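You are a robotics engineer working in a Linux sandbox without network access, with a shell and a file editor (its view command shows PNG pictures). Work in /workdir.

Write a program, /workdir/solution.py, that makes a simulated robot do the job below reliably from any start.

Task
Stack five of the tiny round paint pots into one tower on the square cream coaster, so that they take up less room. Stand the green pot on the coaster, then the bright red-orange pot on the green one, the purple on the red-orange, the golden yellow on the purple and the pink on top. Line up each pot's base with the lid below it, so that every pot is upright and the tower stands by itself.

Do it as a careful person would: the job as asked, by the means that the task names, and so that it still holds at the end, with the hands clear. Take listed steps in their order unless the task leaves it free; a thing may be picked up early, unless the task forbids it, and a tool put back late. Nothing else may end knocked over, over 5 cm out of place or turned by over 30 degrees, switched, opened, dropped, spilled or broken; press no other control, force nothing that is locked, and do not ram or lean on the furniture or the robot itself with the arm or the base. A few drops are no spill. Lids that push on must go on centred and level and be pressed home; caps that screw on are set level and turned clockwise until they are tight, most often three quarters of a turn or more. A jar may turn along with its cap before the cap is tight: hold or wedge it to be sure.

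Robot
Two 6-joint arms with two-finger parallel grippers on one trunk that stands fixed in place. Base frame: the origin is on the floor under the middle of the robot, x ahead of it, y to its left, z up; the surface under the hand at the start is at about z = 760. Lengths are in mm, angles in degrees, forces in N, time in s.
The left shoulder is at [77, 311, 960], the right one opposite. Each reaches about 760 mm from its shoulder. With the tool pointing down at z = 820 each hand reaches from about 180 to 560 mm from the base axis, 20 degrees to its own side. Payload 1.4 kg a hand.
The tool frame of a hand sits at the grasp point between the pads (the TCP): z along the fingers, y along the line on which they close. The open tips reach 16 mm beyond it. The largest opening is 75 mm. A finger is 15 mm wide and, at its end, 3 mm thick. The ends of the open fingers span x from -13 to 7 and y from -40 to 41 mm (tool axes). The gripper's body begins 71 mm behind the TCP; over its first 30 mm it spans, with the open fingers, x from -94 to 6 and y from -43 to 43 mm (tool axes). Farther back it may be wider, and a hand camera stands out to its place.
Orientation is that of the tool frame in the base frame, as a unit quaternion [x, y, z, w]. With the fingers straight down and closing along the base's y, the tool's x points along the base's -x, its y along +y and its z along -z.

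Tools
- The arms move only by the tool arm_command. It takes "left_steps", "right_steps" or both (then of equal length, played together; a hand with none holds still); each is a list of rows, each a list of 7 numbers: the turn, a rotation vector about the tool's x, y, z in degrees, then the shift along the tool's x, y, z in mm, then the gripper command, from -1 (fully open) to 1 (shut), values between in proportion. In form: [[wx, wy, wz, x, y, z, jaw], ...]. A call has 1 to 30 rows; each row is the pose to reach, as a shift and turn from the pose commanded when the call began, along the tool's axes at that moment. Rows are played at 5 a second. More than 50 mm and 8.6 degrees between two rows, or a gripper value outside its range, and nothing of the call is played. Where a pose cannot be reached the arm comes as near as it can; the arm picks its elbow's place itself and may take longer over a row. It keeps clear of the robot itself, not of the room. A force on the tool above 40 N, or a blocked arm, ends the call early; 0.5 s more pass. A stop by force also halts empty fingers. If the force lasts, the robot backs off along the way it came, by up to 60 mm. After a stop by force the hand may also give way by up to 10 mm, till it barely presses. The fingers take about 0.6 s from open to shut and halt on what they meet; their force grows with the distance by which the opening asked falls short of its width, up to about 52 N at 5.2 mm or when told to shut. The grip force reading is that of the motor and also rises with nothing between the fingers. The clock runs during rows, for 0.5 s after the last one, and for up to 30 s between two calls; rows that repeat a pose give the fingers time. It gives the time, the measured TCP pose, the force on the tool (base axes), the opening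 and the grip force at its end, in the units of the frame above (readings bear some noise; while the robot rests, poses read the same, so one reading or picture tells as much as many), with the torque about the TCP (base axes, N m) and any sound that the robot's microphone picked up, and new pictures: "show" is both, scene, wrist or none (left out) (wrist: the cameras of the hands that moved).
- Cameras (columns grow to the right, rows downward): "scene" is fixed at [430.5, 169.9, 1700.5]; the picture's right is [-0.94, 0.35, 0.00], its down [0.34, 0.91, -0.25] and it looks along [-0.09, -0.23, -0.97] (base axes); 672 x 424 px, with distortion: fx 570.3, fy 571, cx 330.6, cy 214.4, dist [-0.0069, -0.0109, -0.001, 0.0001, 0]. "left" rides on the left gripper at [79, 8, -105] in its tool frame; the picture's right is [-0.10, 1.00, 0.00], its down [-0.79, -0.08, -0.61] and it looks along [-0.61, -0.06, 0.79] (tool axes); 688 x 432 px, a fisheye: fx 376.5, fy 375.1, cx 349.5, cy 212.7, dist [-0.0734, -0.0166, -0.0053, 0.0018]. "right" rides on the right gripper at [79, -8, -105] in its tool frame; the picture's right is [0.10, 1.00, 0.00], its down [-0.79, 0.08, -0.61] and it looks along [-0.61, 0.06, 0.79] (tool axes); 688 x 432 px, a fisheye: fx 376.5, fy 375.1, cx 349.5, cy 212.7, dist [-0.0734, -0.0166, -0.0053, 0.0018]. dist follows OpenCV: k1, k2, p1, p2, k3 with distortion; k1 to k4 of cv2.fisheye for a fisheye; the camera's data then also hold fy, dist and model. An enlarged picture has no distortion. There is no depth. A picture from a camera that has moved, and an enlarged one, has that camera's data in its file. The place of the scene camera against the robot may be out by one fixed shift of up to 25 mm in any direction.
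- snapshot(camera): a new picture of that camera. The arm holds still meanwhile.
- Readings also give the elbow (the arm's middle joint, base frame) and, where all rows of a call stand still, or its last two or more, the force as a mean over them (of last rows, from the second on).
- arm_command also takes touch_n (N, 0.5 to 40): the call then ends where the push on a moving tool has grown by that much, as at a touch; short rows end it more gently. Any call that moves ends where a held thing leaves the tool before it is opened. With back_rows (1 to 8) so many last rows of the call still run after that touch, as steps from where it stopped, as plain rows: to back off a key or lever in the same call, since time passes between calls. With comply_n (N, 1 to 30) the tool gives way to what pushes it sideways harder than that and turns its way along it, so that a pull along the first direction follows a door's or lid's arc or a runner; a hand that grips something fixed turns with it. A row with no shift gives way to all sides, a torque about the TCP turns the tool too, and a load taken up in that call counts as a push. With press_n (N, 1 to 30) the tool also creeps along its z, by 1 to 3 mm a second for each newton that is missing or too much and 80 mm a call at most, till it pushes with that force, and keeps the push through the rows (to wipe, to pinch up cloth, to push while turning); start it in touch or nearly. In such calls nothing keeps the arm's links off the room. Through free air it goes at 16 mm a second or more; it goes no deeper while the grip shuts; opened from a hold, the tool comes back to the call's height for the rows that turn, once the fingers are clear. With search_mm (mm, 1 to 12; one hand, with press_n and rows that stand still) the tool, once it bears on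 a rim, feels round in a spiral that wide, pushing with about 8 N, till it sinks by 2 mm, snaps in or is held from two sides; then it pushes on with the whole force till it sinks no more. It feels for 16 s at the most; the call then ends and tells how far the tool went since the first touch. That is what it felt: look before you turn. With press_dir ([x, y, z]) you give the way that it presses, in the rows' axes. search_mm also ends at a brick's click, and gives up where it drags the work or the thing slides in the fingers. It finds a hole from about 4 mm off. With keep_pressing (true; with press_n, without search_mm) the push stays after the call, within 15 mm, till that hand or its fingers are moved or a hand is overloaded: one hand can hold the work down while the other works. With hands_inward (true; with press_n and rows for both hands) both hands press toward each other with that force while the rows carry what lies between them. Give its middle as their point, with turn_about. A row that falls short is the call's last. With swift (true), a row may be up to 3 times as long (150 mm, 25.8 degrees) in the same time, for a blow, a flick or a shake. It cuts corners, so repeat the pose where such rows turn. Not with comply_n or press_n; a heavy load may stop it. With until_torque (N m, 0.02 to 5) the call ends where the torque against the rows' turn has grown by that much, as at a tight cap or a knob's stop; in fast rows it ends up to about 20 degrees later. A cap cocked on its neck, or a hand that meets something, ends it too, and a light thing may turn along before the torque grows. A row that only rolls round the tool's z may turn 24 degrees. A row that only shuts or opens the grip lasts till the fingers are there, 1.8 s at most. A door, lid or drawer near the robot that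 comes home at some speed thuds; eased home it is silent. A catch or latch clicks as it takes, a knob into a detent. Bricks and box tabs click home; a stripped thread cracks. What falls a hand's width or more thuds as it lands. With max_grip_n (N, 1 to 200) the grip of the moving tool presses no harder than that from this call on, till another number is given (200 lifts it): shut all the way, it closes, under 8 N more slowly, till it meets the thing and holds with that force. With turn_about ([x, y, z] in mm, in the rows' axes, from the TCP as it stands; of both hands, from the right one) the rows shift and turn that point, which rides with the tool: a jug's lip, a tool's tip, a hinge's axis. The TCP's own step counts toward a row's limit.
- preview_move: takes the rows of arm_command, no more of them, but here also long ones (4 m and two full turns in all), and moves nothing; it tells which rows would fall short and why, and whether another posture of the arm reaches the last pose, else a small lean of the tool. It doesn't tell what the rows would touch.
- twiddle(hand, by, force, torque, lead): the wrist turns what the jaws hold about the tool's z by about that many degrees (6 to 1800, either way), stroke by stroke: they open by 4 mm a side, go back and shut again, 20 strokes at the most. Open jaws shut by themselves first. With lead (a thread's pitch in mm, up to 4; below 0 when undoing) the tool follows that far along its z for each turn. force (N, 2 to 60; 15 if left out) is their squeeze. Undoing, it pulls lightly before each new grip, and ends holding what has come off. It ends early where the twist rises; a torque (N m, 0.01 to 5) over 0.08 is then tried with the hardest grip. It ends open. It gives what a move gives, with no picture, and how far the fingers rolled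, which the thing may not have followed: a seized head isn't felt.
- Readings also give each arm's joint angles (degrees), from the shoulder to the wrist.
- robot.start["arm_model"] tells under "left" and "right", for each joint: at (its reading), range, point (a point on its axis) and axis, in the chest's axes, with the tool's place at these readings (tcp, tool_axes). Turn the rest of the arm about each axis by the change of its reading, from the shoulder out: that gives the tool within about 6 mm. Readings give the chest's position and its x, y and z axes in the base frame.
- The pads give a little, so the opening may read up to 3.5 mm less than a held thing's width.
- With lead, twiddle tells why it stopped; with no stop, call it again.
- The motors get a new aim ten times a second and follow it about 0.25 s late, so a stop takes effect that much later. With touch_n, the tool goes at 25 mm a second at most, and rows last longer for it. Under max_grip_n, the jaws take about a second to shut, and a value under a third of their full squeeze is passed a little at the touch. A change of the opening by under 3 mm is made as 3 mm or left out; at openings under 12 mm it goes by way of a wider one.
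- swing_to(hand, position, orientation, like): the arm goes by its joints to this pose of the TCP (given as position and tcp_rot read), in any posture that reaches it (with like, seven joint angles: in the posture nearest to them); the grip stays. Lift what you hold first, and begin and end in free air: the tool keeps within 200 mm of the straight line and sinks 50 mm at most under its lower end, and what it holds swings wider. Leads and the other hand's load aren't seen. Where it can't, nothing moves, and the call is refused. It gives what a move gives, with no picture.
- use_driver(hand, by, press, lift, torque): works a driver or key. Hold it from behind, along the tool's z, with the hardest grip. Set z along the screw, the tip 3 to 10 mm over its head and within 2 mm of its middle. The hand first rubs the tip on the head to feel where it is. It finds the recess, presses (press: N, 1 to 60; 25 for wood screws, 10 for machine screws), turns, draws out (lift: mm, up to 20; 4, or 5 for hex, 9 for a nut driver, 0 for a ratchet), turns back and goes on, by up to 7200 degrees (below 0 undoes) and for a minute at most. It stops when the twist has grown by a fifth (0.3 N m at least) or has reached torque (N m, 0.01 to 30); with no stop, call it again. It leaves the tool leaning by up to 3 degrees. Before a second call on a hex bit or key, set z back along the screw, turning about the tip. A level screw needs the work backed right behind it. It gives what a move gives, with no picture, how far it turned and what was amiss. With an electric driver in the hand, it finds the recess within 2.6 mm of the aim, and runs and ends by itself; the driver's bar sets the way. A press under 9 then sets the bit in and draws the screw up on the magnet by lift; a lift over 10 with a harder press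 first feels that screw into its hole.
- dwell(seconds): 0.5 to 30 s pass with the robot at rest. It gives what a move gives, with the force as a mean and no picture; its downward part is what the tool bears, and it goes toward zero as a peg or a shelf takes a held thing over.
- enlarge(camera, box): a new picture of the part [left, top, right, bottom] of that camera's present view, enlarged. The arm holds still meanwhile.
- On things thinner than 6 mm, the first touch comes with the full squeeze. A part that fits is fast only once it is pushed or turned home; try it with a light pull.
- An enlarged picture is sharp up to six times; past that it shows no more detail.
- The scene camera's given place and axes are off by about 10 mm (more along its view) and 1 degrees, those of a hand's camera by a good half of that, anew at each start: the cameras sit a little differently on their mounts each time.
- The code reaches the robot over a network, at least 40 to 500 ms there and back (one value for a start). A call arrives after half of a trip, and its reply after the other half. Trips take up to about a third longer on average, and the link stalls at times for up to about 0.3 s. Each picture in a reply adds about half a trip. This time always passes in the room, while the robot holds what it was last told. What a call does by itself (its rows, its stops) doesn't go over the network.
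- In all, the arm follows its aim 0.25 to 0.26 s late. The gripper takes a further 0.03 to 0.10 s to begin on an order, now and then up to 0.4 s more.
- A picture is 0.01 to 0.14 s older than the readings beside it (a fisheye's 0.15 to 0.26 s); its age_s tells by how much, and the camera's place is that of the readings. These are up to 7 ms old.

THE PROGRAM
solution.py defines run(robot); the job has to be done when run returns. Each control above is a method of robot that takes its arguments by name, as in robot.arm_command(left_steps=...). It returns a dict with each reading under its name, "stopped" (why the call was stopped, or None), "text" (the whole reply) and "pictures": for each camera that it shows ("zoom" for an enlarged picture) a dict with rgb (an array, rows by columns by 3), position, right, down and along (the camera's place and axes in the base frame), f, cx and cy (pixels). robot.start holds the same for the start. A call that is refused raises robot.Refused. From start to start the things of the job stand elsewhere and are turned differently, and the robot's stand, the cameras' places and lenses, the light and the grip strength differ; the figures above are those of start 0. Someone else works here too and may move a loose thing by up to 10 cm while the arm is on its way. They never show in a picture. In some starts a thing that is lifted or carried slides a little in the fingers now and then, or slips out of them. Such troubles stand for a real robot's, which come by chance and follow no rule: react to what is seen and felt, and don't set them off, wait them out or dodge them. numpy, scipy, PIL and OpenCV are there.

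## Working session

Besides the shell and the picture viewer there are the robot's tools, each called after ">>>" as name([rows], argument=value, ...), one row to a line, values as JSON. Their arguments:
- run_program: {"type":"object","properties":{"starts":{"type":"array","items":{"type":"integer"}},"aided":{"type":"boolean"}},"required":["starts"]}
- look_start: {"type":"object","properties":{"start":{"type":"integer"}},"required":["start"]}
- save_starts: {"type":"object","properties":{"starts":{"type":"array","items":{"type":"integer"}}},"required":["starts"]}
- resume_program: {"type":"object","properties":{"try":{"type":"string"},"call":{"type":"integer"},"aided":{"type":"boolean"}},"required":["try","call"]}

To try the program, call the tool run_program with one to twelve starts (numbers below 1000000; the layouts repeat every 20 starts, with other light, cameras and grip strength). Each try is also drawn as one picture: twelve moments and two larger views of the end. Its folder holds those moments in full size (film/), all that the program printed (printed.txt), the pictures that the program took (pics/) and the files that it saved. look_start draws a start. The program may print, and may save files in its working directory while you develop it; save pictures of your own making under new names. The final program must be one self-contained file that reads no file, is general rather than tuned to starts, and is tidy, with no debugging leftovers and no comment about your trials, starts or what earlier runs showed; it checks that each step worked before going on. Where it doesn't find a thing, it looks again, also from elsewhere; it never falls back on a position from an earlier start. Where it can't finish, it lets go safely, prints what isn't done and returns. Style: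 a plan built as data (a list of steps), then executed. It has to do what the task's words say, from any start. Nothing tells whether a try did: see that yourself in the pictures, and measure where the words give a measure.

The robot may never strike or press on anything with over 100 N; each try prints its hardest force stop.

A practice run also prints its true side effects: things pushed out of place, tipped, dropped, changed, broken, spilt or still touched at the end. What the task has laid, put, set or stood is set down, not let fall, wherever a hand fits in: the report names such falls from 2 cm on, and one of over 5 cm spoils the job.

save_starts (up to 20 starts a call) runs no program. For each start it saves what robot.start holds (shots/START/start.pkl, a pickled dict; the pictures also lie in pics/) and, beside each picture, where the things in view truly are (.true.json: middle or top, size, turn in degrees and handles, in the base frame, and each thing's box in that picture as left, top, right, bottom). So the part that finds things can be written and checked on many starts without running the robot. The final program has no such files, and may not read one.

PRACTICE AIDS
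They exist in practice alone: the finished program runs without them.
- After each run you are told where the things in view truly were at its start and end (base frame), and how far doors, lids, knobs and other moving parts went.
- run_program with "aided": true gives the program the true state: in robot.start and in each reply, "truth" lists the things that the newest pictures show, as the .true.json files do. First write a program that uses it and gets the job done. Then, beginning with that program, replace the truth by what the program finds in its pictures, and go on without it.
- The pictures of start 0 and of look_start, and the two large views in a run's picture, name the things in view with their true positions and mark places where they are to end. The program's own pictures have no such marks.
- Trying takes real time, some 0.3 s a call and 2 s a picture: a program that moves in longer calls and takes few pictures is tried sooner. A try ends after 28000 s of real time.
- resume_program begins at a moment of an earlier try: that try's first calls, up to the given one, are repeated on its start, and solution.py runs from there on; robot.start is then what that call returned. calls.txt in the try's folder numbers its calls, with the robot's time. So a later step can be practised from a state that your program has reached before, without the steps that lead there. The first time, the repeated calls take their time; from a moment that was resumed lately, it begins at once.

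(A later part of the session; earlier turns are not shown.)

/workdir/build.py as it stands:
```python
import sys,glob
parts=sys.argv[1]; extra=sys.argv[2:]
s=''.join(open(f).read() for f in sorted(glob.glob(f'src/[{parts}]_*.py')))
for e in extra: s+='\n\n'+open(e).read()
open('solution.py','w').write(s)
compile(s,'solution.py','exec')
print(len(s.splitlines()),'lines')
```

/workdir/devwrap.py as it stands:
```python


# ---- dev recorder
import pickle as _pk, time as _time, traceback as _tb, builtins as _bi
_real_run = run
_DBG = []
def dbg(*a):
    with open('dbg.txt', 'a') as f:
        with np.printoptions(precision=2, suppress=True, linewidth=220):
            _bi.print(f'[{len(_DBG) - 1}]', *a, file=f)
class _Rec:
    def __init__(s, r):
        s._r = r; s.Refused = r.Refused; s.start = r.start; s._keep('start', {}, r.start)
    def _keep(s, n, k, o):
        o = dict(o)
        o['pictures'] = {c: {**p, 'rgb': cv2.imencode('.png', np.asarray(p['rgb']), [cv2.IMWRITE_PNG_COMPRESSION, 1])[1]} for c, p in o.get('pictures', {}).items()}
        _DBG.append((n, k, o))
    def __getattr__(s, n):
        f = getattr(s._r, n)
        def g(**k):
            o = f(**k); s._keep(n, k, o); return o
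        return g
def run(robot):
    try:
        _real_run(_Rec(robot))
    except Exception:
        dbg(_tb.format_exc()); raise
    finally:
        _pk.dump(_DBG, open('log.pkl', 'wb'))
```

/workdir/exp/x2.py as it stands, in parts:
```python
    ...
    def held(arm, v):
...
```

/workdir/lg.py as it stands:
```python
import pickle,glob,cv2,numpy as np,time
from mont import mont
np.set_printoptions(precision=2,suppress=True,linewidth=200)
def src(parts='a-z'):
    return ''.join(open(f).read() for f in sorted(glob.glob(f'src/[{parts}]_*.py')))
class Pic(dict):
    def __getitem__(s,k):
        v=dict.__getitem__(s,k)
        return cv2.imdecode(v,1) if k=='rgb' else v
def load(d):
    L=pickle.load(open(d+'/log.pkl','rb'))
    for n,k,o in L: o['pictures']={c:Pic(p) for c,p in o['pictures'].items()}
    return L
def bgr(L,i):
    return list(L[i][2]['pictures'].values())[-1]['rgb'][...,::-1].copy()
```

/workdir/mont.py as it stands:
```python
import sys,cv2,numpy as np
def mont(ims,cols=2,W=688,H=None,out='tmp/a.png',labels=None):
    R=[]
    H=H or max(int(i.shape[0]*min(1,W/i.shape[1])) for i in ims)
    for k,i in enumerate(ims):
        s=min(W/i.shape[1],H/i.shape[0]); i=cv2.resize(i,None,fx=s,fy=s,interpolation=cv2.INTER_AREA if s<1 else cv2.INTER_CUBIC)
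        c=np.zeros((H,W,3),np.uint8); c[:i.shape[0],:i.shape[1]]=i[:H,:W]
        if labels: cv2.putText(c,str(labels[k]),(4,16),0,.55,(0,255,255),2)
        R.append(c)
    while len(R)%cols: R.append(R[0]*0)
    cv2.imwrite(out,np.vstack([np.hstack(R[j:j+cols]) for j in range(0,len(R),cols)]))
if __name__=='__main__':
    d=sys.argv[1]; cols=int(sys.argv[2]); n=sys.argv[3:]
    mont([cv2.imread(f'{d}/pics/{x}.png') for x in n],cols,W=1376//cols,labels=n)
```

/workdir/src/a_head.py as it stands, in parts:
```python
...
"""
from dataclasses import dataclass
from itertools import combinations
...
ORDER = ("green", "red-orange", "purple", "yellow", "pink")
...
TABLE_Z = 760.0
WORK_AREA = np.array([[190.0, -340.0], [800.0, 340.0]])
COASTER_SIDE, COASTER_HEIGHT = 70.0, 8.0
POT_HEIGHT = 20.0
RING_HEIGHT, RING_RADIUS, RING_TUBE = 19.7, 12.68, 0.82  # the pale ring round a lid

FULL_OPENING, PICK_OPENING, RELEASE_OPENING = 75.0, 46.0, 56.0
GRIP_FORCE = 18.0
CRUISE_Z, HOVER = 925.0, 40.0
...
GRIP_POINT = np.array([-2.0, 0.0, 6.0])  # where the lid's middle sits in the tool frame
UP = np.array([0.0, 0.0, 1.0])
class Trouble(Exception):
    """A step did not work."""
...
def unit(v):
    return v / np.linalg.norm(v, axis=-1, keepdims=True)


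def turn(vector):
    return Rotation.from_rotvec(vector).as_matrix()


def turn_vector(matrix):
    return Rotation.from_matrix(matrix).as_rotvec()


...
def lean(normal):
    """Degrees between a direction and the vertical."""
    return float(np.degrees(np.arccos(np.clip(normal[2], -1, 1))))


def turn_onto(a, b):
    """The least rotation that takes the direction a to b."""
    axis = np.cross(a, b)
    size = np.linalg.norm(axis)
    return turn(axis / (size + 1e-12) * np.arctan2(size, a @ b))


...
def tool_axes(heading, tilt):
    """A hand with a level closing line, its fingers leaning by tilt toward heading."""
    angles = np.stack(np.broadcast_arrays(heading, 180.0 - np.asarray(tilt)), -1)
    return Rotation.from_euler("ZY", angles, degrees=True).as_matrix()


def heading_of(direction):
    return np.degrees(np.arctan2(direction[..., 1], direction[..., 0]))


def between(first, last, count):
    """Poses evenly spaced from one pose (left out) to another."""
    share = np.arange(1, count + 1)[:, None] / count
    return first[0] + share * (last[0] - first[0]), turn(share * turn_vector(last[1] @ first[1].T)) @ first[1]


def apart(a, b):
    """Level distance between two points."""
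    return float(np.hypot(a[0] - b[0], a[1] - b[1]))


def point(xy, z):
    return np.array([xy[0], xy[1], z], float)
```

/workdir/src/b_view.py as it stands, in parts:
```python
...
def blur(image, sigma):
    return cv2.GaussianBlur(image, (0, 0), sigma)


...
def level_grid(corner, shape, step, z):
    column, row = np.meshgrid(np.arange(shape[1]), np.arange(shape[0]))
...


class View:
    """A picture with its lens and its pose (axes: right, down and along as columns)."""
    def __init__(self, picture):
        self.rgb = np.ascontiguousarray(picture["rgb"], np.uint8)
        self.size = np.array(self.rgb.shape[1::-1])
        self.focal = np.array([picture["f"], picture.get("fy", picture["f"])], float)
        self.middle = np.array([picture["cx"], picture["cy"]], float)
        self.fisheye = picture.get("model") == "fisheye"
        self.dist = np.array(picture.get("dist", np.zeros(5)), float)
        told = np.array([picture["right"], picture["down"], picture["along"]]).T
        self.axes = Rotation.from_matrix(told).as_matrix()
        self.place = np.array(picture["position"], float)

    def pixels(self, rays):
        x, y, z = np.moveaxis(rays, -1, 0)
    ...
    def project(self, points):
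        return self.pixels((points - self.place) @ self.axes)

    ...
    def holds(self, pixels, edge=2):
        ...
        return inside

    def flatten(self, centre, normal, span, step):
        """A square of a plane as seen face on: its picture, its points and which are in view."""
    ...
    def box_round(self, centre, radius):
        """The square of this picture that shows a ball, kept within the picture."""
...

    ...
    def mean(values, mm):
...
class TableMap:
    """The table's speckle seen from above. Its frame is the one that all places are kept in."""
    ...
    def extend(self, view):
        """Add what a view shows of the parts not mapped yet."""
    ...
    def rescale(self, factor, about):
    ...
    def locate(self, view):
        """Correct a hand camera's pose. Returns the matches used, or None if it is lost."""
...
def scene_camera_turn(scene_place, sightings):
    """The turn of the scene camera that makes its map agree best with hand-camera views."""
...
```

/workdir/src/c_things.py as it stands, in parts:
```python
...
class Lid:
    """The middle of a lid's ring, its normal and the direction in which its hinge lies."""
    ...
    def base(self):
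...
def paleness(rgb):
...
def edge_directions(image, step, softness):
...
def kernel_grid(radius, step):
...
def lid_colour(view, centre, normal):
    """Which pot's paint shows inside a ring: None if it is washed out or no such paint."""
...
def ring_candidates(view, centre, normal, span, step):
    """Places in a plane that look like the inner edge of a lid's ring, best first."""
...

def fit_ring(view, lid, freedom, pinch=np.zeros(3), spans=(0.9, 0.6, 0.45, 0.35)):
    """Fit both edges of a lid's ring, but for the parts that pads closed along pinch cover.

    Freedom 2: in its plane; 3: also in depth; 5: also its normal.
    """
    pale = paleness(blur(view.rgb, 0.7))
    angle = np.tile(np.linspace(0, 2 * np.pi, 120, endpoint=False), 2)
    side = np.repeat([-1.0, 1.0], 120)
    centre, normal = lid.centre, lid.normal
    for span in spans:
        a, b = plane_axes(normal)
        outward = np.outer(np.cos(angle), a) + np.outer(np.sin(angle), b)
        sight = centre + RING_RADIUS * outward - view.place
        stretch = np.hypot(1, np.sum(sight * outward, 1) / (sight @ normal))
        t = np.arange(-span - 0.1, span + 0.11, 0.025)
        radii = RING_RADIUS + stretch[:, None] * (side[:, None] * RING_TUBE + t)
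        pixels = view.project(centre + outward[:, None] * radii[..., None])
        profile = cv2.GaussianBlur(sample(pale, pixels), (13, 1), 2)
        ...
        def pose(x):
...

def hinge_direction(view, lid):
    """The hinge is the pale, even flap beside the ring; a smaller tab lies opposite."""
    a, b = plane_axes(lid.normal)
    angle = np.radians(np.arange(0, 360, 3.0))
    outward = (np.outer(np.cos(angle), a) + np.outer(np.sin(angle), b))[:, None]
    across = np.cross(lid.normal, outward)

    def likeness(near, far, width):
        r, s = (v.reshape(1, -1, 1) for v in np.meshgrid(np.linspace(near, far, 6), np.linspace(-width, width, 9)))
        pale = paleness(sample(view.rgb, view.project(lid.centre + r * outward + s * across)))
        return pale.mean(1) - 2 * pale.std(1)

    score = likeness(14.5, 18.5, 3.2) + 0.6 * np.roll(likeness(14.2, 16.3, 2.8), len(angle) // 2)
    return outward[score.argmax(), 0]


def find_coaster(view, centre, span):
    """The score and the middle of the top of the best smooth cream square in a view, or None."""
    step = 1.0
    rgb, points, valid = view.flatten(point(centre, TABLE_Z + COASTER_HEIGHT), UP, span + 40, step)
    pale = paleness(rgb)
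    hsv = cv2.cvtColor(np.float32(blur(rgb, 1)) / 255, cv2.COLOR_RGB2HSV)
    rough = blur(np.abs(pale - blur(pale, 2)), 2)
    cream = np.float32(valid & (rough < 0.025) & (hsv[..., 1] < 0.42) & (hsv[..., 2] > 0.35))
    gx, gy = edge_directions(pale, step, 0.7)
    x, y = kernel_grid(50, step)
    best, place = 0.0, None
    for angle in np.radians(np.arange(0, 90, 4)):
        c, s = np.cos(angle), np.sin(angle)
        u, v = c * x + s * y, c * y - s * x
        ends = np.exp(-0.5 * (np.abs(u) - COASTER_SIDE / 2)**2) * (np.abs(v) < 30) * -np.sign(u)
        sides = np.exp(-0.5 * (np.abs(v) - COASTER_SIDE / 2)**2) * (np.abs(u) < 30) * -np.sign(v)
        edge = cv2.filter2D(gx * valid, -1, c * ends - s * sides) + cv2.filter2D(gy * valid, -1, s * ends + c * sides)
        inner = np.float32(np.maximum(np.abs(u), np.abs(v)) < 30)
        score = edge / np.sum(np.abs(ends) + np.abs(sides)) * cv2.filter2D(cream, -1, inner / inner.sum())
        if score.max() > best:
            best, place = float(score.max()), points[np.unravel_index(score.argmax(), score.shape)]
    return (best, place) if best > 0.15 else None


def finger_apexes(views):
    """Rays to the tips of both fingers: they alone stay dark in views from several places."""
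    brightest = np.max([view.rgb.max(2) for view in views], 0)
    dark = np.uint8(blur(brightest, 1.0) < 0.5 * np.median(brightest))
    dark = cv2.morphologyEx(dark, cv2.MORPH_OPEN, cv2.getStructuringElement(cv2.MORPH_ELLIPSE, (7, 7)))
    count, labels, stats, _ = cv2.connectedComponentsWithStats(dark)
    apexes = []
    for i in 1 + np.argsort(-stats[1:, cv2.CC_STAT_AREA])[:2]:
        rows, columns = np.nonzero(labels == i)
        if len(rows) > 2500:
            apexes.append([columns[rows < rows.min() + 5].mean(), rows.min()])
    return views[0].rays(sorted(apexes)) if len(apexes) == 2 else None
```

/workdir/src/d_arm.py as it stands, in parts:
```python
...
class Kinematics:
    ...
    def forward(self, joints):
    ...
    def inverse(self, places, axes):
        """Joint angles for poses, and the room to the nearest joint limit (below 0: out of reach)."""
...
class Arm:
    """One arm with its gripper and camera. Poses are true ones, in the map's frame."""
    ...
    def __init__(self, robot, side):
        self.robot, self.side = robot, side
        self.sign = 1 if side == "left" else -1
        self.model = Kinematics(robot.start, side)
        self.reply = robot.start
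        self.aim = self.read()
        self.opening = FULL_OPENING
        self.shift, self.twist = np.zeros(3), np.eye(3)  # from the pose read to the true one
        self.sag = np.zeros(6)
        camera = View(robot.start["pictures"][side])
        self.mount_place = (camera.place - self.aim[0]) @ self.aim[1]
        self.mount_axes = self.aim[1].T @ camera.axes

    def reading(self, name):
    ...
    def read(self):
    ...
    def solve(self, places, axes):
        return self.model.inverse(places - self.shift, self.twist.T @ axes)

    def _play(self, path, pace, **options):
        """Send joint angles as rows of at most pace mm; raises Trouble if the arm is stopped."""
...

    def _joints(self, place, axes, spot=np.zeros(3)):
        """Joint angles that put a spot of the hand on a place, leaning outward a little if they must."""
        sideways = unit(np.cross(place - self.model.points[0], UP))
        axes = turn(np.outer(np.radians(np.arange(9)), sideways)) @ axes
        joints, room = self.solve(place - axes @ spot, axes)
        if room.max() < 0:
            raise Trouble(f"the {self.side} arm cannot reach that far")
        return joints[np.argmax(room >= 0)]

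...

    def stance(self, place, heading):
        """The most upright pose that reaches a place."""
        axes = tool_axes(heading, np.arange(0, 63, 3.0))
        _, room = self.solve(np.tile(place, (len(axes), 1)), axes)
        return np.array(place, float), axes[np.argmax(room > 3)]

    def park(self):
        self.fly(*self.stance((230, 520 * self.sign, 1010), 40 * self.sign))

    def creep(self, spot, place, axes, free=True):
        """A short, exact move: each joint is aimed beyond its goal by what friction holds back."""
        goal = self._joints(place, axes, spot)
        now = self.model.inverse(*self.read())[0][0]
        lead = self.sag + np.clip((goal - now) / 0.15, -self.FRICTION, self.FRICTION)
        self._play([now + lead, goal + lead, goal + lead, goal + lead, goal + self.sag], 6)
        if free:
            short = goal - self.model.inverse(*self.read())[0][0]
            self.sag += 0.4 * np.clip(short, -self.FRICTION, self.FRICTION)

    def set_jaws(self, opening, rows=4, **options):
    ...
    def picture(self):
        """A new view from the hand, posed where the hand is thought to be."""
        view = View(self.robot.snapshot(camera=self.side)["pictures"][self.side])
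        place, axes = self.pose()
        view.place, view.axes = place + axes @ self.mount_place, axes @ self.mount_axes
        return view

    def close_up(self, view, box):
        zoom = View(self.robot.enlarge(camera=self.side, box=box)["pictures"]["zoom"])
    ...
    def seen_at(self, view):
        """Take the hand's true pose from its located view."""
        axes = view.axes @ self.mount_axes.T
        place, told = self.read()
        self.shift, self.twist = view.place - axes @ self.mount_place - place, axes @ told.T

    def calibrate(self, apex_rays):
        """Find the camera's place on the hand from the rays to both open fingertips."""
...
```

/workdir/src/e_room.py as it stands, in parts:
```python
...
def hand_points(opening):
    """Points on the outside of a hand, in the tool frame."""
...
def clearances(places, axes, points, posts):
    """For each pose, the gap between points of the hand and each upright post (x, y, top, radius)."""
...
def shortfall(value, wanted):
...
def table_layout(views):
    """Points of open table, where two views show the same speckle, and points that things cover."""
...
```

```bash
cd /workdir && cp -r src src_old1 && python3 - <<'E'
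p='src/d_arm.py'; s=open(p).read()
a=s.index("    def _joints("); b=s.index("    def stance(")
s=s[:a]+'''    def _joints(self, places, axes, margin=6.0, most=40, spot=np.zeros(3)):
        """Joint angles that put a spot of the hand on places; it leans outward where the arm is short."""
        places, axes = np.reshape(places, (-1, 1, 3)), np.reshape(axes, (-1, 1, 3, 3))
        leans = np.linspace(0, most, 17)
        sideways = unit(np.cross(places - self.model.points[0], UP)) * np.radians(leans)[:, None]
        axes = turn(sideways.reshape(-1, 3)).reshape(len(places), -1, 3, 3) @ axes
        joints, room = self.solve(places - axes @ spot, axes)
        room = room.reshape(len(places), -1)
        if room.max(1).min() < 0:
            raise Trouble(f"the {self.side} arm cannot reach that far")
        best = np.argmax(np.where(room < 0, -99, np.minimum(room, margin) - 0.3 * leans), 1)
        return joints.reshape(len(places), -1, 6)[np.arange(len(places)), best]

    def travel(self, poses, pace=30):
        """Go through poses on straight lines and come to rest."""
        legs = []
        for first, last in zip([self.pose(), *poses], poses):
            angle = np.degrees(np.linalg.norm(turn_vector(last[1] @ first[1].T)))
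            legs.append(between(first, last, int(max(np.linalg.norm(last[0] - first[0]) / pace, angle / 6)) + 1))
        joints = self._joints(*map(np.concatenate, zip(*legs)))
        self._play(np.r_[joints, joints[-1:]] + self.sag, pace)

    def route(self, first, last, pace):
        """The poses between two others along which all joints turn evenly."""
        ends = self._joints([first[0], last[0]], [first[1], last[1]])
        count = max(apart(first[0], last[0]) / pace, np.degrees(np.abs(ends[1] - ends[0]).max()) / 12)
        places, axes = self.model.forward(np.linspace(*ends, int(count) + 2))
        return places + self.shift, self.twist @ axes

    def fly(self, place, axes):
        """Go up, across over everything on the table, and down."""
        ends = [(point(p, max(p[2], CRUISE_Z)), a) for p, a in (self.pose(), (place, axes))]
        places, turned = self.route(*ends, pace=60)
        places[:, 2] = np.maximum(places[:, 2], CRUISE_Z)
        self.travel([*zip(places, turned), (place, axes)])

    def rise(self, height=HOVER):
        place, axes = self.pose()
        self.travel([(place + height * UP, axes)], pace=10)

'''+s[b:]
s=s.replace("return np.array(place, float), axes[np.argmax(room > 3)]","return np.array(place, float), axes[np.argmax(room > 6)]")
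s=s.replace('''    def park(self):
''','''    def viewpoint(self, target, swing):
        """A pose at cruising height that has a target in the middle of the view, clear of the fingers."""
        heading = heading_of(target - self.model.points[0]) + swing
        back, tilt = (v.ravel() for v in np.meshgrid(np.arange(-30, 260, 15.0), np.arange(0, 46, 5.0)))
        axes = tool_axes(heading, tilt)
        places = point(target, CRUISE_Z) + back[:, None] * tool_axes(heading, 0)[:, 0]
        sight = np.einsum("ni,nij->nj", target - places - axes @ self.mount_place, axes @ self.mount_axes)
        cost = 1000 * np.abs(unit(sight)[:, 1] + 0.22) + np.linalg.norm(sight, axis=1)
        best = np.argmin(cost + 100 * shortfall(self.solve(places, axes)[1], 6))
        return places[best], axes[best]

    def park(self):
''')
s=s.replace("        goal = self._joints(place, axes, spot)\n","        goal = self._joints(place, axes, margin=1.0, most=8, spot=spot)[0]\n")
s=s.replace('''        view.place, view.axes = place + axes @ self.mount_place, axes @ self.mount_axes
        return view
''','''        view.place, view.axes = place + axes @ self.mount_place, axes @ self.mount_axes
        view.reading = self.read()
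        return view
''')
s=s.replace("        place, told = self.read()\n","        place, told = view.reading\n")
s=s.replace("""        return self.model.inverse(places - self.shift, self.twist.T @ axes)""","""        return self.model.inverse(places - self.shift, self.twist.T @ np.asarray(axes))""")
open(p,'w').write(s)

p='src/b_view.py'; s=open(p).read()
s=s.replace('''        self.place = np.array(picture["position"], float)
''','''        self.place = np.array(picture["position"], float)
        self.reading = None  # of the hand that took it
''')
open(p,'w').write(s)

p='src/c_things.py'; s=open(p).read()
s=s.replace("def fit_ring(view, lid, freedom, pinch=np.zeros(3), spans=(0.9, 0.6, 0.45, 0.35)):","def fit_ring(view, lid, freedom, pinch=np.zeros(3)):")
s=s.replace("for span in spans:","for span in (0.45, 0.35, 0.3):")
s=s.replace('''def hinge_direction(''','''def best_lid(lids):
    return max(filter(None, lids), key=lambda lid: lid.quality, default=None)


def track_ring(view, lid, pinch):
    """A held lid, which may have slid or swung between the pads; None if it cannot be made out."""
    best = fit_ring(view, lid, 5, pinch)
    if best is None or best.quality < 0.7:
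        sight = unit(lid.centre - view.place)
        starts = [(lid.centre + depth * sight, turn(np.radians(swing) * pinch) @ lid.normal)
                  for swing in (0, 7, -7, 15, -15, 24, -24, 35, -35) for depth in (0, 6, -6)]
        other = best_lid(fit_ring(view, Lid(centre, normal), 5, pinch) for middle, normal in starts
                         if normal @ sight < -0.12 for _, centre in ring_candidates(view, middle, normal, 16, 0.3)[:1])
        if other and abs((other.centre - lid.centre) @ pinch) < 2.5 and other.quality > (best.quality + 0.08 if best else 0):
            best = other
    return best if best and best.quality > 0.4 else None


def hinge_direction(''')
a=s.index("def find_coaster"); b=s.index("def finger_apexes")
s=s[:a]+'''def find_coaster(view, centre, span):
    """The score and the middle of the top of the best smooth cream square in a view, or None."""
    step = 1.0
    centre = point(centre, TABLE_Z + COASTER_HEIGHT / 2)
    rgb, points, valid = view.flatten(centre, UP, span + 45, step)
    wall = (view.place - centre)[:2] / (view.place - centre)[2] * COASTER_HEIGHT / 2
    pale = paleness(rgb)
    hsv = cv2.cvtColor(np.float32(blur(rgb, 1)) / 255, cv2.COLOR_RGB2HSV)
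    rough = blur(np.abs(pale - blur(pale, 2)), 2)
    cream = np.float32(valid & (rough < 0.025) & (hsv[..., 1] < 0.42) & (hsv[..., 2] > 0.35))
    gx, gy = edge_directions(pale, step, 0.7)
    x, y = kernel_grid(55, step)
    best, place = 0.0, None
    for angle in np.radians(np.arange(0, 90, 3)):
        c, s = np.cos(angle), np.sin(angle)
        u, v = c * x + s * y, c * y - s * x
        half_u, half_v = COASTER_SIDE / 2 + np.abs([wall @ [c, s], wall @ [-s, c]])
        ends = np.exp(-0.3 * (np.abs(u) - half_u)**2) * (np.abs(v) < 28) * -np.sign(u)
        sides = np.exp(-0.3 * (np.abs(v) - half_v)**2) * (np.abs(u) < 28) * -np.sign(v)
        edge = cv2.filter2D(gx * valid, -1, c * ends - s * sides) + cv2.filter2D(gy * valid, -1, s * ends + c * sides)
        inner = np.float32(np.maximum(np.abs(u), np.abs(v)) < 30)
        score = edge / np.sum(np.abs(ends) + np.abs(sides)) * cv2.filter2D(cream, -1, inner / inner.sum())
        if score.max() > best:
            best, place = float(score.max()), points[np.unravel_index(score.argmax(), score.shape)]
    return (best, point(place, TABLE_Z + COASTER_HEIGHT)) if best > 0.15 else None


'''+s[b:]
open(p,'w').write(s)
E
cat > exp/c2.py <<'E'
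import sys; sys.path.insert(0,'.')
from lg import *
def dbg(*a): pass
old={}; exec(''.join(open(f).read() for f in sorted(glob.glob('src_old1/[a-c]_*.py'))),old)
exec(src('a-e'))
for run,c in (('013_start0',(486,-66)),('013_start6',(565,-21)),('013_start10',(479,-35))):
    L=load(glob.glob('runs/'+run)[0])
    tiles=[View(o['pictures']['zoom']) for n,k,o in L[:20] if n=='enlarge' and k['camera']=='scene']
    tm=TableMap(tiles); r=[]
    idx=[i for i,(n,k,o) in enumerate(L) if n=='snapshot']
    for i in idx[::3 if len(idx)>40 else 2]:
        v=View(L[i][2]['pictures'][L[i][1]['camera']]); ok=tm.locate(v) if v.fisheye else ([0]*999,)
        if not v.holds(v.project(point(c,765)),20): continue
        f=lambda x:'%.2f (%d %d)'%(x[0],*(x[1][:2]-c)) if x else '-'
        r.append(f"{i} n{len(ok[0]) if ok else 0} {f(old['find_coaster'](v,np.array(c),110))} > {f(find_coaster(v,np.array(c),110))}")
    print(run,' | '.join(r))
E
python3 exp/c2.py
```

```text
013_start0 3 n999 0.71 (-14 4) > 0.64 (-14 3) | 18 n390 0.65 (-15 5) > 0.51 (-13 0) | 29 n364 0.65 (-15 4) > 0.46 (-13 6) | 38 n333 - > - | 50 n398 0.31 (-16 4) > 0.17 (-9 2) | 58 n418 0.43 (-14 5) > 0.40 (-11 4) | 65 n419 0.28 (-15 4) > 0.24 (-10 4) | 74 n427 0.19 (-15 5) > - | 84 n395 0.34 (-15 4) > 0.23 (-11 4) | 102 n387 0.33 (-15 5) > 0.26 (-11 4) | 110 n394 0.30 (-16 4) > 0.27 (-9 4) | 119 n400 0.32 (-16 4) > 0.25 (-11 3) | 129 n392 0.37 (-15 5) > 0.32 (-10 4) | 141 n420 - > 0.16 (88 -55) | 148 n425 - > - | 156 n395 0.34 (-15 5) > 0.32 (-13 1) | 166 n426 0.28 (-15 5) > 0.21 (-13 2) | 186 n415 0.20 (-15 5) > 0.20 (-15 5) | 195 n409 0.33 (-14 4) > 0.31 (-16 5) | 204 n410 0.33 (-14 4) > 0.31 (-16 5) | 218 n387 - > - | 225 n385 - > - | 232 n403 0.27 (-15 5) > 0.24 (-14 4) | 241 n421 0.34 (-15 5) > 0.29 (-14 3) | 250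 n428 0.33 (-15 5) > 0.29 (-14 3)
013_start6 3 n999 0.62 (5 9) > 0.59 (5 9) | 15 n413 - > - | 22 n293 0.61 (5 10) > 0.41 (12 12) | 28 n293 0.58 (5 10) > 0.41 (12 13) | 33 n419 0.39 (5 10) > 0.24 (8 -6) | 43 n298 0.38 (-6 6) > 0.27 (0 -9) | 49 n295 0.28 (-7 6) > 0.28 (-1 -12) | 56 n435 0.31 (-15 3) > 0.27 (-2 -29) | 60 n491 0.18 (6 -111) > 0.18 (10 -121) | 65 n232 0.58 (5 10) > 0.46 (10 5) | 70 n399 0.35 (5 10) > 0.27 (11 4) | 76 n366 - > 0.15 (37 -145)
013_start10 3 n999 0.60 (-10 -6) > 0.53 (-10 -6) | 14 n399 0.62 (-10 -6) > 0.42 (-5 -10) | 21 n318 0.57 (-10 -6) > 0.38 (-4 -2) | 27 n369 0.52 (-9 -6) > 0.35 (-5 -2) | 32 n431 0.54 (-10 -6) > 0.33 (-3 -13) | 38 n428 0.22 (100 108) > 0.20 (114 105) | 43 n440 - > - | 48 n246 0.36 (-9 -6) > 0.36 (-7 -8) | 53 n241 0.16 (-9 -6) > - | 59 n235 0.15 (-9 -6) > - | 66 n407 0.25 (-9 -6) > 0.22 (-7 -8)
```

```bash
cd /workdir && python3 - <<'E'
old=open('src_old1/c_things.py').read(); p='src/c_things.py'; s=open(p).read()
s=s[:s.index("def find_coaster")]+old[old.index("def find_coaster"):old.index("def finger_apexes")]+s[s.index("def finger_apexes"):]
open(p,'w').write(s.rstrip()+'\n')
E
cat > src/f_job.py <<'E'


class Table:
    """What is known to be where, and which poses of a hand that leaves room for."""

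    def __init__(self):
        self.map = None
        self.open = self.clutter = np.zeros((0, 3))
        self.coaster = None
        self.pots = {}  # the lids of those whose place is known
        self.tower = []

    def top(self):
        """The point on which the next pot is to stand."""
        return self.pots[self.tower[-1]].centre + (POT_HEIGHT - RING_HEIGHT) * UP if self.tower else self.coaster

    def posts(self, without):
        return np.reshape([[*lid.centre + UP, 20] for name, lid in self.pots.items() if name not in without], (-1, 4))

    def rate(self, arm, places, axes, without):
        """How awkward each pose is: near a joint limit, near another thing or leaning far."""
        room = np.minimum(arm.solve(places, axes)[1], arm.solve(places + HOVER * UP, axes)[1])
        points = hand_points(RELEASE_OPENING)
        body = points[points[:, 2] < -40]
        near = self.clutter[np.linalg.norm(self.clutter[:, :2] - places[:, :2].mean(0), axis=1) < 150]
        tall = np.c_[near + CLUTTER_HEIGHT * UP, np.full(len(near), 15)]
        gaps = np.c_[clearances(places, axes, points, self.posts(without)),
                     clearances(places, axes, body, np.array([[0, 0, TABLE_Z, np.inf]]))]
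        tilt = np.degrees(np.arccos(-axes[:, 2, 2].clip(-1, 1)))
        cost = (0.06 * shortfall(room, 12) + 0.04 * shortfall(gaps, 28).sum(1)
                + 0.005 * shortfall(clearances(places, axes, points, np.array([[*self.coaster, 45]]))[:, 0], 20)
                + 0.06 * shortfall(clearances(places, axes, body[::2], tall).min(1, initial=99), 25)
                + 0.002 * tilt**2 + 0.05 * shortfall(-tilt, -34))
        return np.where((room > 1.5) & (gaps.min(1) > 2), cost, np.inf)

    def free_spots(self, near, without):
        """Places of open table with room round them, the nearest first."""
        things = np.r_[self.posts(without), [[*self.coaster, 60]]]
        room = (np.linalg.norm(self.open[:, None, :2] - things[:, :2], axis=-1) - things[:, 3]).min(1)
        spots = self.open[room > 45]
        return spots[np.argsort(np.linalg.norm(spots[:, :2] - near[:2], axis=1))]


# ---------------------------------------------------------------- the job

class Job:
    """The steps that a plan is made of, and the looks and moves that they share."""

    LOOKOUTS = {"left": [((330, 60, 945), -20), ((350, 0, 935), -35), ((410, 50, 930), -45)],
                "right": [((330, -100, 945), 20), ((350, -30, 935), 0), ((420, -100, 930), 35), ((490, -90, 930), -10)]}

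    def __init__(self, robot):
        self.robot = robot
        self.arms = [Arm(robot, side) for side in ("left", "right")]
        self.arm = None  # the one at work; the other is parked
        self.table = Table()
        self.scaled = False
        self.last_seen = {}
        self.axes = None  # how the hand is turned for the next pick or setting down
        self.held = None  # the lid of the held pot, in the tool frame
        self.held_name = None
        self.tries = Counter()

    def vary(self, what, choices):
        """The first choice at the first try, the next at the next."""
        self.tries[what] += 1
        return choices[(self.tries[what] - 1) % len(choices)]

    # -- looking

    def use(self, arm):
        if self.arm not in (None, arm):
            self.arm.park()
        self.arm = arm

    def look(self):
        view = self.arm.picture()
        found = self.table.map.locate(view)
        dbg('look', found and len(found[0]))
        if found:
            self.arm.seen_at(view)
        return view

    def look_at(self, target, swing=0):
        """A view of a place from cruising height, with the arm at work if it is near enough."""
        if self.arm is None or apart(target, self.arm.base) > 680:
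            self.use(min(self.arms, key=lambda arm: apart(target, arm.base)))
        self.arm.fly(*self.arm.viewpoint(target, swing))
        return self.look()

    def scene_views(self):
        self.use(None)
        whole = View(self.robot.snapshot(camera="scene")["pictures"]["scene"])
        wanted = whole.project(level_grid(WORK_AREA[0], (35, 31), 20, TABLE_Z)).reshape(-1, 2)
        boxes = [[left, top, left + 256, top + 160] for left in (208, 0, 416) for top in (132, 0, 264)]
        tiles = [View(self.robot.enlarge(camera="scene", box=box)["pictures"]["zoom"]) for box in boxes
                 if np.all((wanted > box[:2]) & (wanted < box[2:]), 1).sum() > 25]
        return whole, tiles

    def measure(self, view, name, expected, span=22, heights=()):
        """A standing pot's lid, from a close-up round the place where it is expected."""
        if not view.holds(view.project(expected)):
            return None
        zoom = self.arm.close_up(view, view.box_round(expected, span + 16))
        lids = [lid for z in {expected[2], *heights} for lid in standing_lids(zoom, point(expected, z), span)]
        lid = best_lid(lid for lid in lids if lid_colour(zoom, lid.centre, UP) in (name, None))
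        dbg('measure', name, lid and (lid.centre, lid.centre - expected, round(float(lid.quality), 2), lid_colour(zoom, lid.centre, UP)))
        return lid

    def holding(self):
        return self.held is not None and 18 < self.arm.reading("grip_width") < 31

    def watch_held(self):
        """Look at the held pot, which may have slid; returns its lid in the map's frame and the views."""
        if not self.holding():
            raise Trouble(f"the {self.held_name} pot is not between the fingers")
        view = self.look()
        place, axes = self.arm.pose()
        lid = Lid(place + axes @ self.held.centre, axes @ self.held.normal)
        zoom = self.arm.close_up(view, view.box_round(lid.centre - 7 * lid.normal, 33))
        lid = track_ring(zoom, lid, axes[:, 1])
        dbg('held', lid and ((lid.centre - place) @ axes, lid.normal @ axes, round(lean(lid.normal), 1), round(float(lid.quality), 2)), self.arm.reading("grip_width"))
        if lid:
            self.held = Lid((lid.centre - place) @ axes, lid.normal @ axes)
        return lid, view, zoom

    # -- choosing poses

    def choose_grip(self, name, target):
        """The arm and the turn of its hand that take a pot best, given where it is to be set down."""
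        table, lid = self.table, self.table.pots[name]
        tilt, heading = np.meshgrid(np.arange(0, 51, 4.0), np.arange(-130, 131, 10.0), indexing="ij")
        axes = tool_axes(heading.ravel(), tilt.ravel())
        off_hinge = np.degrees(np.arccos(np.abs(axes[:, :, 1] @ lid.hinge).clip(0, 1)))
        below = [other for other in table.tower if apart(table.pots[other].centre, lid.centre) < 15]
        options = []
        for arm in self.arms:
            picking = table.rate(arm, lid.centre - axes @ GRIP_POINT, axes, [name, *below])
            placing = table.rate(arm, target + RING_HEIGHT * UP - axes @ GRIP_POINT, axes, [name, *table.tower])
            cost = (picking + 0.01 * shortfall(off_hinge, 75)).reshape(tilt.shape)
            cost = (cost + np.minimum(placing.reshape(tilt.shape).min(1, keepdims=True), 200)).ravel()
            options.append((cost.min() + (arm is not self.arm), arm, cost.argmin()))
        cost, arm, best = min(options, key=lambda option: option[0])
        dbg('grip', name, [(round(c, 1), a.side, tilt.ravel()[i], heading.ravel()[i], round(off_hinge[i])) for c, a, i in options])
        if cost == np.inf:
            raise Trouble(f"no hand can take the {name} pot")
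        return arm, axes[best]

    def levelled(self, axes):
        """The nearest way to hold the hand in which the held pot is upright."""
        return turn_onto(axes @ self.held.normal, UP) @ axes

    def over(self, target, axes, gap):
        """Where the hand is when the held pot's base is a gap above a target."""
        return target + gap * UP - axes @ self.held.base

    def choose_setting(self, target, without):
        """The cost and the turn of the hand that stand the held pot on a target best."""
        swing = np.arange(-180, 180, 10.0)
        axes = turn(np.outer(np.radians(swing), UP)) @ self.levelled(self.arm.pose()[1])
        cost = self.table.rate(self.arm, self.over(target, axes, 0), axes, without) + 0.01 * np.abs(swing)
        dbg('setting', round(cost.min(), 1), swing[cost.argmin()])
        return cost.min(), axes[cost.argmin()]

    # -- moving a pot

    def ferry(self, place, axes):
        """Take the held pot across, no higher than the things on the way need."""
        places, turned = self.arm.route(self.arm.pose(), (place, axes), pace=15)
        points = np.r_[hand_points(30), [self.held.base]]
        posts = self.table.posts([]) + [0, 0, 0, 12]
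        places[:, 2] = TABLE_Z + 32 - (turned @ self.held.base)[:, 2]
        for _ in range(30):
            places[:, 2] += 5 * (clearances(places, turned, points, posts).min(1, initial=99) < 18)
        heights = np.r_[self.arm.pose()[0][2], places[:, 2], place[2]]
        places[:, 2] = np.max([heights[:-2], heights[1:-1], heights[2:]], 0)
        self.arm.travel([*zip(places, turned), (place, axes)], pace=16)

    def lower_onto(self, target, tolerance, still_there=lambda view, zoom: True):
        """Bring the held pot's base down onto a point, lining it up on the way. False if that has gone."""
        gap, unseen = 14.0, 0
        for attempt in range(30):
            self.axes = self.levelled(self.axes)
            self.arm.creep(self.held.base, target + gap * UP, self.axes, free=gap > 0)
            lid, view, zoom = self.watch_held()
            unseen += lid is None
            if unseen > 2:
                raise Trouble(f"the {self.held_name} pot cannot be made out in the fingers")
            if lid is None:
                continue
            miss = lid.base - target
            dbg('lower', gap, miss, self.arm.reading('wrist_force'))
            off = np.hypot(*miss[:2]) - tolerance - 0.06 * attempt
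            if lean(lid.normal) > 9:
                gap = 14.0
            elif gap > 10:
                gap = 5.0 if off < 1.5 else gap
            elif gap > 0:
                if off < 0.3 and not still_there(view, zoom):
                    return False
                gap = -1.0 if off < 0.3 else gap
            elif off < 0 and (miss[2] < 0.8 or gap < -5):
                return True
            else:
                gap = gap - 1.5 if off < 0 else 5.0 if miss[2] < 2 else gap
        raise Trouble(f"the {self.held_name} pot could not be lined up")

    def release(self):
        place, axes = self.arm.pose()
        self.last_seen[self.held_name] = place + axes @ self.held.centre
        self.arm.set_jaws(RELEASE_OPENING)
        self.held = None
        self.arm.rise()

    # -- steps

    def survey(self):
        """Map the table, learn how the cameras sit, and find the pots and the coaster."""
        table, aside = self.table, self.vary("survey", (0, 25, -25))
        for arm in self.arms:
            arm.park()
        self.arm = None
        whole, tiles = self.scene_views()
        table.map = TableMap(tiles)
        sightings, close_ups = [], []
        for arm in self.arms:
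            self.use(arm)
            own = []
            for place, heading in self.LOOKOUTS[arm.side]:
                arm.fly(*arm.stance(np.add(place, (0, aside, 0)), heading + aside))
                view = arm.picture()
                matches = table.map.locate(view)
                own.append(arm.close_up(view, [200, 30, 500, 330]))
                if matches:
                    arm.seen_at(view)
                    sightings.append((view, *matches))
                    close_ups.append((arm, view, own[-1]))
            rays = finger_apexes(own)
            if rays is None or not arm.calibrate(rays):
                raise Trouble(f"the {arm.side} camera does not make out its fingertips")
            dbg('mount', arm.side, arm.mount_place, len(sightings))
        if len(sightings) < 3:
            raise Trouble("the hand cameras do not recognise the table")
        self.scene_turn = scene_camera_turn(whole.place, sightings)
        for view in (whole, *tiles):
            view.axes = self.scene_turn @ view.axes
        table.map = TableMap(tiles)
        close_ups = [(arm, view, zoom) for arm, view, zoom in close_ups if table.map.locate(view)]
        for arm, view, zoom in close_ups:
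            table.map.extend(view)
            arm.seen_at(view)
            zoom.place, zoom.axes = view.place, view.axes
        views = [whole, *(view for _, view, _ in close_ups)]
        coasters = [find_coaster(view, WORK_AREA.mean(0), 300) for view in views]
        dbg('coasters', [c and (round(c[0], 2), c[1]) for c in coasters])
        if not any(coasters):
            raise Trouble("the coaster is not to be seen")
        table.coaster = max(filter(None, coasters), key=lambda found: found[0])[1]
        table.open, clutter = table_layout(views)
        table.clutter = clutter[np.linalg.norm(clutter - table.coaster, axis=1) > 70]
        for name, lid in likely_lids([*tiles, *(zoom for _, _, zoom in close_ups)], 0.55):
            table.pots.setdefault(name, lid)
        dbg('pots', {n: (l.centre[:2], round(l.quality, 2)) for n, l in table.pots.items()}, table.coaster)

    def glances(self, near):
        """Views that may show a missing pot: round where it was, then of the whole table."""
        yield self.look_at(near)
        yield self.look_at(near, self.vary("glance", (40, -40)))
        for _, lid in likely_lids(self.turned_scene(), 0.45):
            if all(apart(lid.centre, other.centre) > 20 for other in self.table.pots.values()):
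                yield self.look_at(lid.centre)
        for arm in self.arms:
            self.use(arm)
            for place, heading in self.LOOKOUTS[arm.side]:
                arm.fly(*arm.stance(place, heading))
                yield self.look()

    def turned_scene(self):
        tiles = self.scene_views()[1]
        for view in tiles:
            view.axes = self.scene_turn @ view.axes
        return tiles

    def find(self, name):
        """Look for a pot whose place is not known."""
        if name in self.table.pots:
            return
        for view in self.glances(self.last_seen.get(name, self.table.coaster)):
            for guess in [lid for colour, lid in likely_lids([view], 0.42) if colour == name][:2]:
                lid = self.measure(view, name, guess.centre, heights=[TABLE_Z + COASTER_HEIGHT + RING_HEIGHT])
                if lid:
                    self.table.pots[name] = lid
                    return
        raise Trouble(f"the {name} pot is not to be seen")

    def follow(self, name, view, span):
        """Measure a pot anew, or forget its place."""
        expected = self.table.pots.pop(name)
        self.last_seen[name] = expected.centre
        lid = self.measure(view, name, expected.centre, span)
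        if lid is None:
            raise Trouble(f"the {name} pot is not where it was")
        self.table.pots[name] = lid
        return lid

    def approach(self, name):
        """Hover over a pot with the fingers to both sides of its hinge."""
        for _ in range(3):
            expected = self.table.pots[name]
            arm, self.axes = self.choose_grip(name, self.table.top())
            self.use(arm)
            arm.fly(expected.centre - self.axes @ GRIP_POINT + HOVER * UP, self.axes)
            arm.set_jaws(PICK_OPENING, rows=2)
            view = self.look()
            lid = self.follow(name, view, 22)
            factor = (view.place[2] - lid.base[2]) / (view.place[2] - TABLE_Z)
            if not self.scaled and abs(factor - 1) < 0.03:
                dbg('scale', factor)
                self.scaled = True
                self.table.map.rescale(factor, view.place)
                lid.centre[2] = TABLE_Z + RING_HEIGHT
                lid = self.follow(name, self.look(), 14)
            if apart(lid.centre, expected.centre) < 10 and abs(lid.hinge @ expected.hinge) > 0.95:
                return

    def grip(self, name):
        """Go down round a pot's lid and close on it."""
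        arm, lid = self.arm, self.table.pots[name]
        for height in (24, 18):
            arm.creep(GRIP_POINT, lid.centre + height * UP, self.axes)
        lid = self.follow(name, self.look(), 10)
        for attempt in range(10):
            arm.creep(GRIP_POINT, lid.centre, self.axes)
            self.look()
            place, axes = arm.pose()
            inside = (lid.centre - place) @ axes
            dbg('descend', GRIP_POINT - inside)
            if np.all(np.abs(inside - GRIP_POINT) < np.array([2.0, 1.3, 2.0]) * (1 + 0.1 * attempt)):
                break
        else:
            raise Trouble(f"the fingers do not get round the {name} pot")
        del self.table.pots[name]
        self.held, self.held_name = Lid(inside * [1, 0, 1], UP @ axes), name
        arm.set_jaws(0, rows=8, max_grip_n=GRIP_FORCE)
        if self.watch_held()[0] is None or np.linalg.norm(self.held.centre - GRIP_POINT) > 7:
            self.release()
            raise Trouble(f"the {name} pot is not well between the fingers")

    def carry(self, name):
        """Bring the held pot to just above the tower, and measure its top from there."""
        table = self.table
        for height, aside in ((32, 0), (32, 0), (50, 12), (42, -12)):
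            target = table.top()
            cost, self.axes = self.choose_setting(target, table.tower)
            if cost == np.inf:
                raise Trouble(f"the {name} pot cannot be stacked from this grip")
            ahead = unit(-self.axes[:, 0] * [1, 1, 0]) * 18 * self.axes[2, 2]**8
            self.ferry(self.over(target, self.axes, height) + ahead + aside * self.axes[:, 1], self.axes)
            view = self.watch_held()[1]
            found = find_coaster(view, table.coaster, 120)
            dbg('coaster', found, table.coaster)
            if table.tower:
                lid = self.measure(view, table.tower[-1], target, span=14)
                if lid and abs(lid.centre[2] - target[2]) < 4:
                    table.pots[table.tower[-1]] = lid
                    if apart(lid.centre, target) < 10:
                        return
            elif found:
                table.coaster = found[1]
                if apart(found[1], target) < 10:
                    return
        raise Trouble("the tower or the coaster is not where it was")

    def stack(self, name):
        """Set the held pot on the tower and let go."""
        table = self.table

        def still_there(view, zoom):
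            if table.tower:
                lid = fit_ring(zoom, table.pots[table.tower[-1]], 2)
                dbg('below', lid and (round(float(lid.quality), 2), lid.centre - table.top()))
                return lid is not None and lid.quality > 0.22
            found = find_coaster(view, table.coaster, 120)
            dbg('below', found)
            return found is not None and apart(found[1], table.coaster) < 8

        if not self.lower_onto(table.top(), 1.0 if table.tower else 2.0, still_there):
            self.carry(name)
            self.lower_onto(table.top(), 1.0)
        self.release()

    def check(self, name):
        """See that the pot stands square on the one below."""
        target = self.table.top()
        lid = self.measure(self.look(), name, target + RING_HEIGHT * UP, span=14)
        dbg('CHECK', name, lid and lid.base - target)
        if lid is None or not self.stands_on(lid, target, bool(self.table.tower)):
            raise Trouble(f"the {name} pot is not seen to stand true")
        self.table.pots[name] = lid
        self.table.tower.append(name)

    @staticmethod
    def stands_on(lid, target, on_pot):
        return apart(lid.centre, target) < (3.0 if on_pot else 10) and abs(lid.base[2] - target[2]) < 3

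    def let_go(self):
        """Set a held pot down on open table, and lift the open hand."""
        if self.arm is None:
            return
        if self.holding():
            spots = self.table.free_spots(self.arm.pose()[0], [])[:160:8]
            settings = [(*self.choose_setting(spot, []), spot) for spot in spots]
            _, self.axes, spot = min(settings, key=lambda setting: setting[0] + 0.03 * apart(setting[2], spots[0]))
            self.ferry(self.over(spot, self.axes, 25), self.axes)
            self.lower_onto(spot, 6.0)
            self.release()
            return
        if self.held is not None:
            self.last_seen[self.held_name] = point(self.arm.pose()[0], TABLE_Z)
            self.held = None
        self.arm.rise(25)
        self.arm.set_jaws(FULL_OPENING)

    def inspect(self):
        """Find out how much of the tower stands."""
        table = self.table
        for swing in (0, 35, -35):
            view = self.look_at(table.coaster + 10 * len(table.tower) * UP, swing)
            found = find_coaster(view, table.coaster, 120)
            dbg('coaster', found, table.coaster)
            if found is None:
                continue
            moved = found[1] - table.coaster
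            table.coaster = found[1]
            if apart(moved, (0, 0)) > 6:
                for name in table.tower:
                    table.pots[name].centre += moved
            if apart(moved, (0, 0)) > 30:
                continue
            for level in range(min(len(table.tower), len(ORDER) - 1), -1, -1):
                tower, name = table.tower[:level], ORDER[level]
                below = table.pots[tower[-1]].centre if tower else table.coaster
                lid = self.measure(view, name, below + POT_HEIGHT * UP)
                if lid is None or abs(lid.base[2] - below[2]) > 5:
                    continue
                true = self.stands_on(lid, below, bool(tower))
                for gone in table.tower[level:]:
                    self.last_seen[gone] = table.pots.pop(gone).centre
                table.pots[name], table.tower = lid, tower + [name] * true
                return
            if not table.tower:
                return
        for gone in table.tower:
            self.last_seen[gone] = table.pots.pop(gone).centre
        table.tower = []

    def clear(self):
        self.use(None)


PER_POT = ("find", "approach", "grip", "carry", "stack", "check")
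AFTER_TROUBLE = {"survey": ["survey"], "find": [], "approach": [], "grip": ["let_go"]}
MOST_SETBACKS = 20


def make_plan(tower, first=()):
    """Steps, each with its arguments, for the pots that are not on the tower yet."""
    return ([(action,) for action in first]
            + [(action, name) for name in ORDER[len(tower):] for action in PER_POT] + [("clear",)])


def run(robot):
    job = Job(robot)
    plan, setbacks = make_plan([], ["survey"]), 0
    while plan:
        action, *arguments = plan.pop(0)
        dbg('STEP', action, arguments)
        try:
            getattr(job, action)(*arguments)
        except (Trouble, robot.Refused) as trouble:
            dbg('TROUBLE', trouble)
            setbacks += 1
            if setbacks > 6:
                print("Not done:", action, arguments, trouble)
                return
            plan = make_plan(job.table.tower, AFTER_TROUBLE.get(action, ["let_go", "inspect"]))
        if action == "inspect":
            plan = make_plan(job.table.tower)
E
python3 - <<'E'
p='/workdir/src/a_head.py'; s=open(p).read()
s=s.replace("from dataclasses import","from collections import Counter\nfrom dataclasses import")
s=s.replace("POT_HEIGHT = 20.0\n","CLUTTER_HEIGHT = 130.0  # taken for whatever else stands on the table\nPOT_HEIGHT = 20.0\n")
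open(p,'w').write(s)
p='/workdir/src/d_arm.py'; s=open(p).read()
s=s.replace("        self.reply = robot.start\n","        self.base = self.model.points[0]\n        self.reply = robot.start\n")
s=s.replace("places - self.model.points[0]","places - self.base").replace("target - self.model.points[0]","target - self.base")
open(p,'w').write(s)
p='/workdir/src/c_things.py'; s=open(p).read()
s=s.replace('''def find_coaster(''','''def standing_lids(view, expected, span):
    """The level lids that a close-up shows round a place."""
    lids = [fit_ring(view, Lid(place, UP), 3) for _, place in ring_candidates(view, expected, UP, span, 0.35)[:2]]
    lids = [lid for lid in lids if lid and lid.quality > 0.4]
    for lid in lids:
        lid.hinge = hinge_direction(view, lid)
    return lids


def likely_lids(views, least):
    """What looks like a pot standing on the table: its colour and its lid, the likeliest first."""
    seen, height = [], TABLE_Z + RING_HEIGHT
    for view in views:
        ray = view.axes @ view.rays([view.size * [0.5, 0.3 if view.fisheye else 0.5]])[0]
        middle = view.place + ray * min((view.place[2] - height) / max(-ray[2], 0.01), 1200)
        for score, place in ring_candidates(view, point(middle, height), UP, 190, 0.5)[:10]:
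            name = lid_colour(view, place, UP)
            if score > least and name and np.all((place[:2] > WORK_AREA[0]) & (place[:2] < WORK_AREA[1])):
                lid = Lid(place, UP, quality=float(score))
                lid.hinge = hinge_direction(view, lid)
                seen.append((name, lid))
    return sorted(seen, key=lambda found: -found[1].quality)


def find_coaster(''')
open(p,'w').write(s)
E
python3 build.py a-f devwrap.py
```

```text
1290 lines
```

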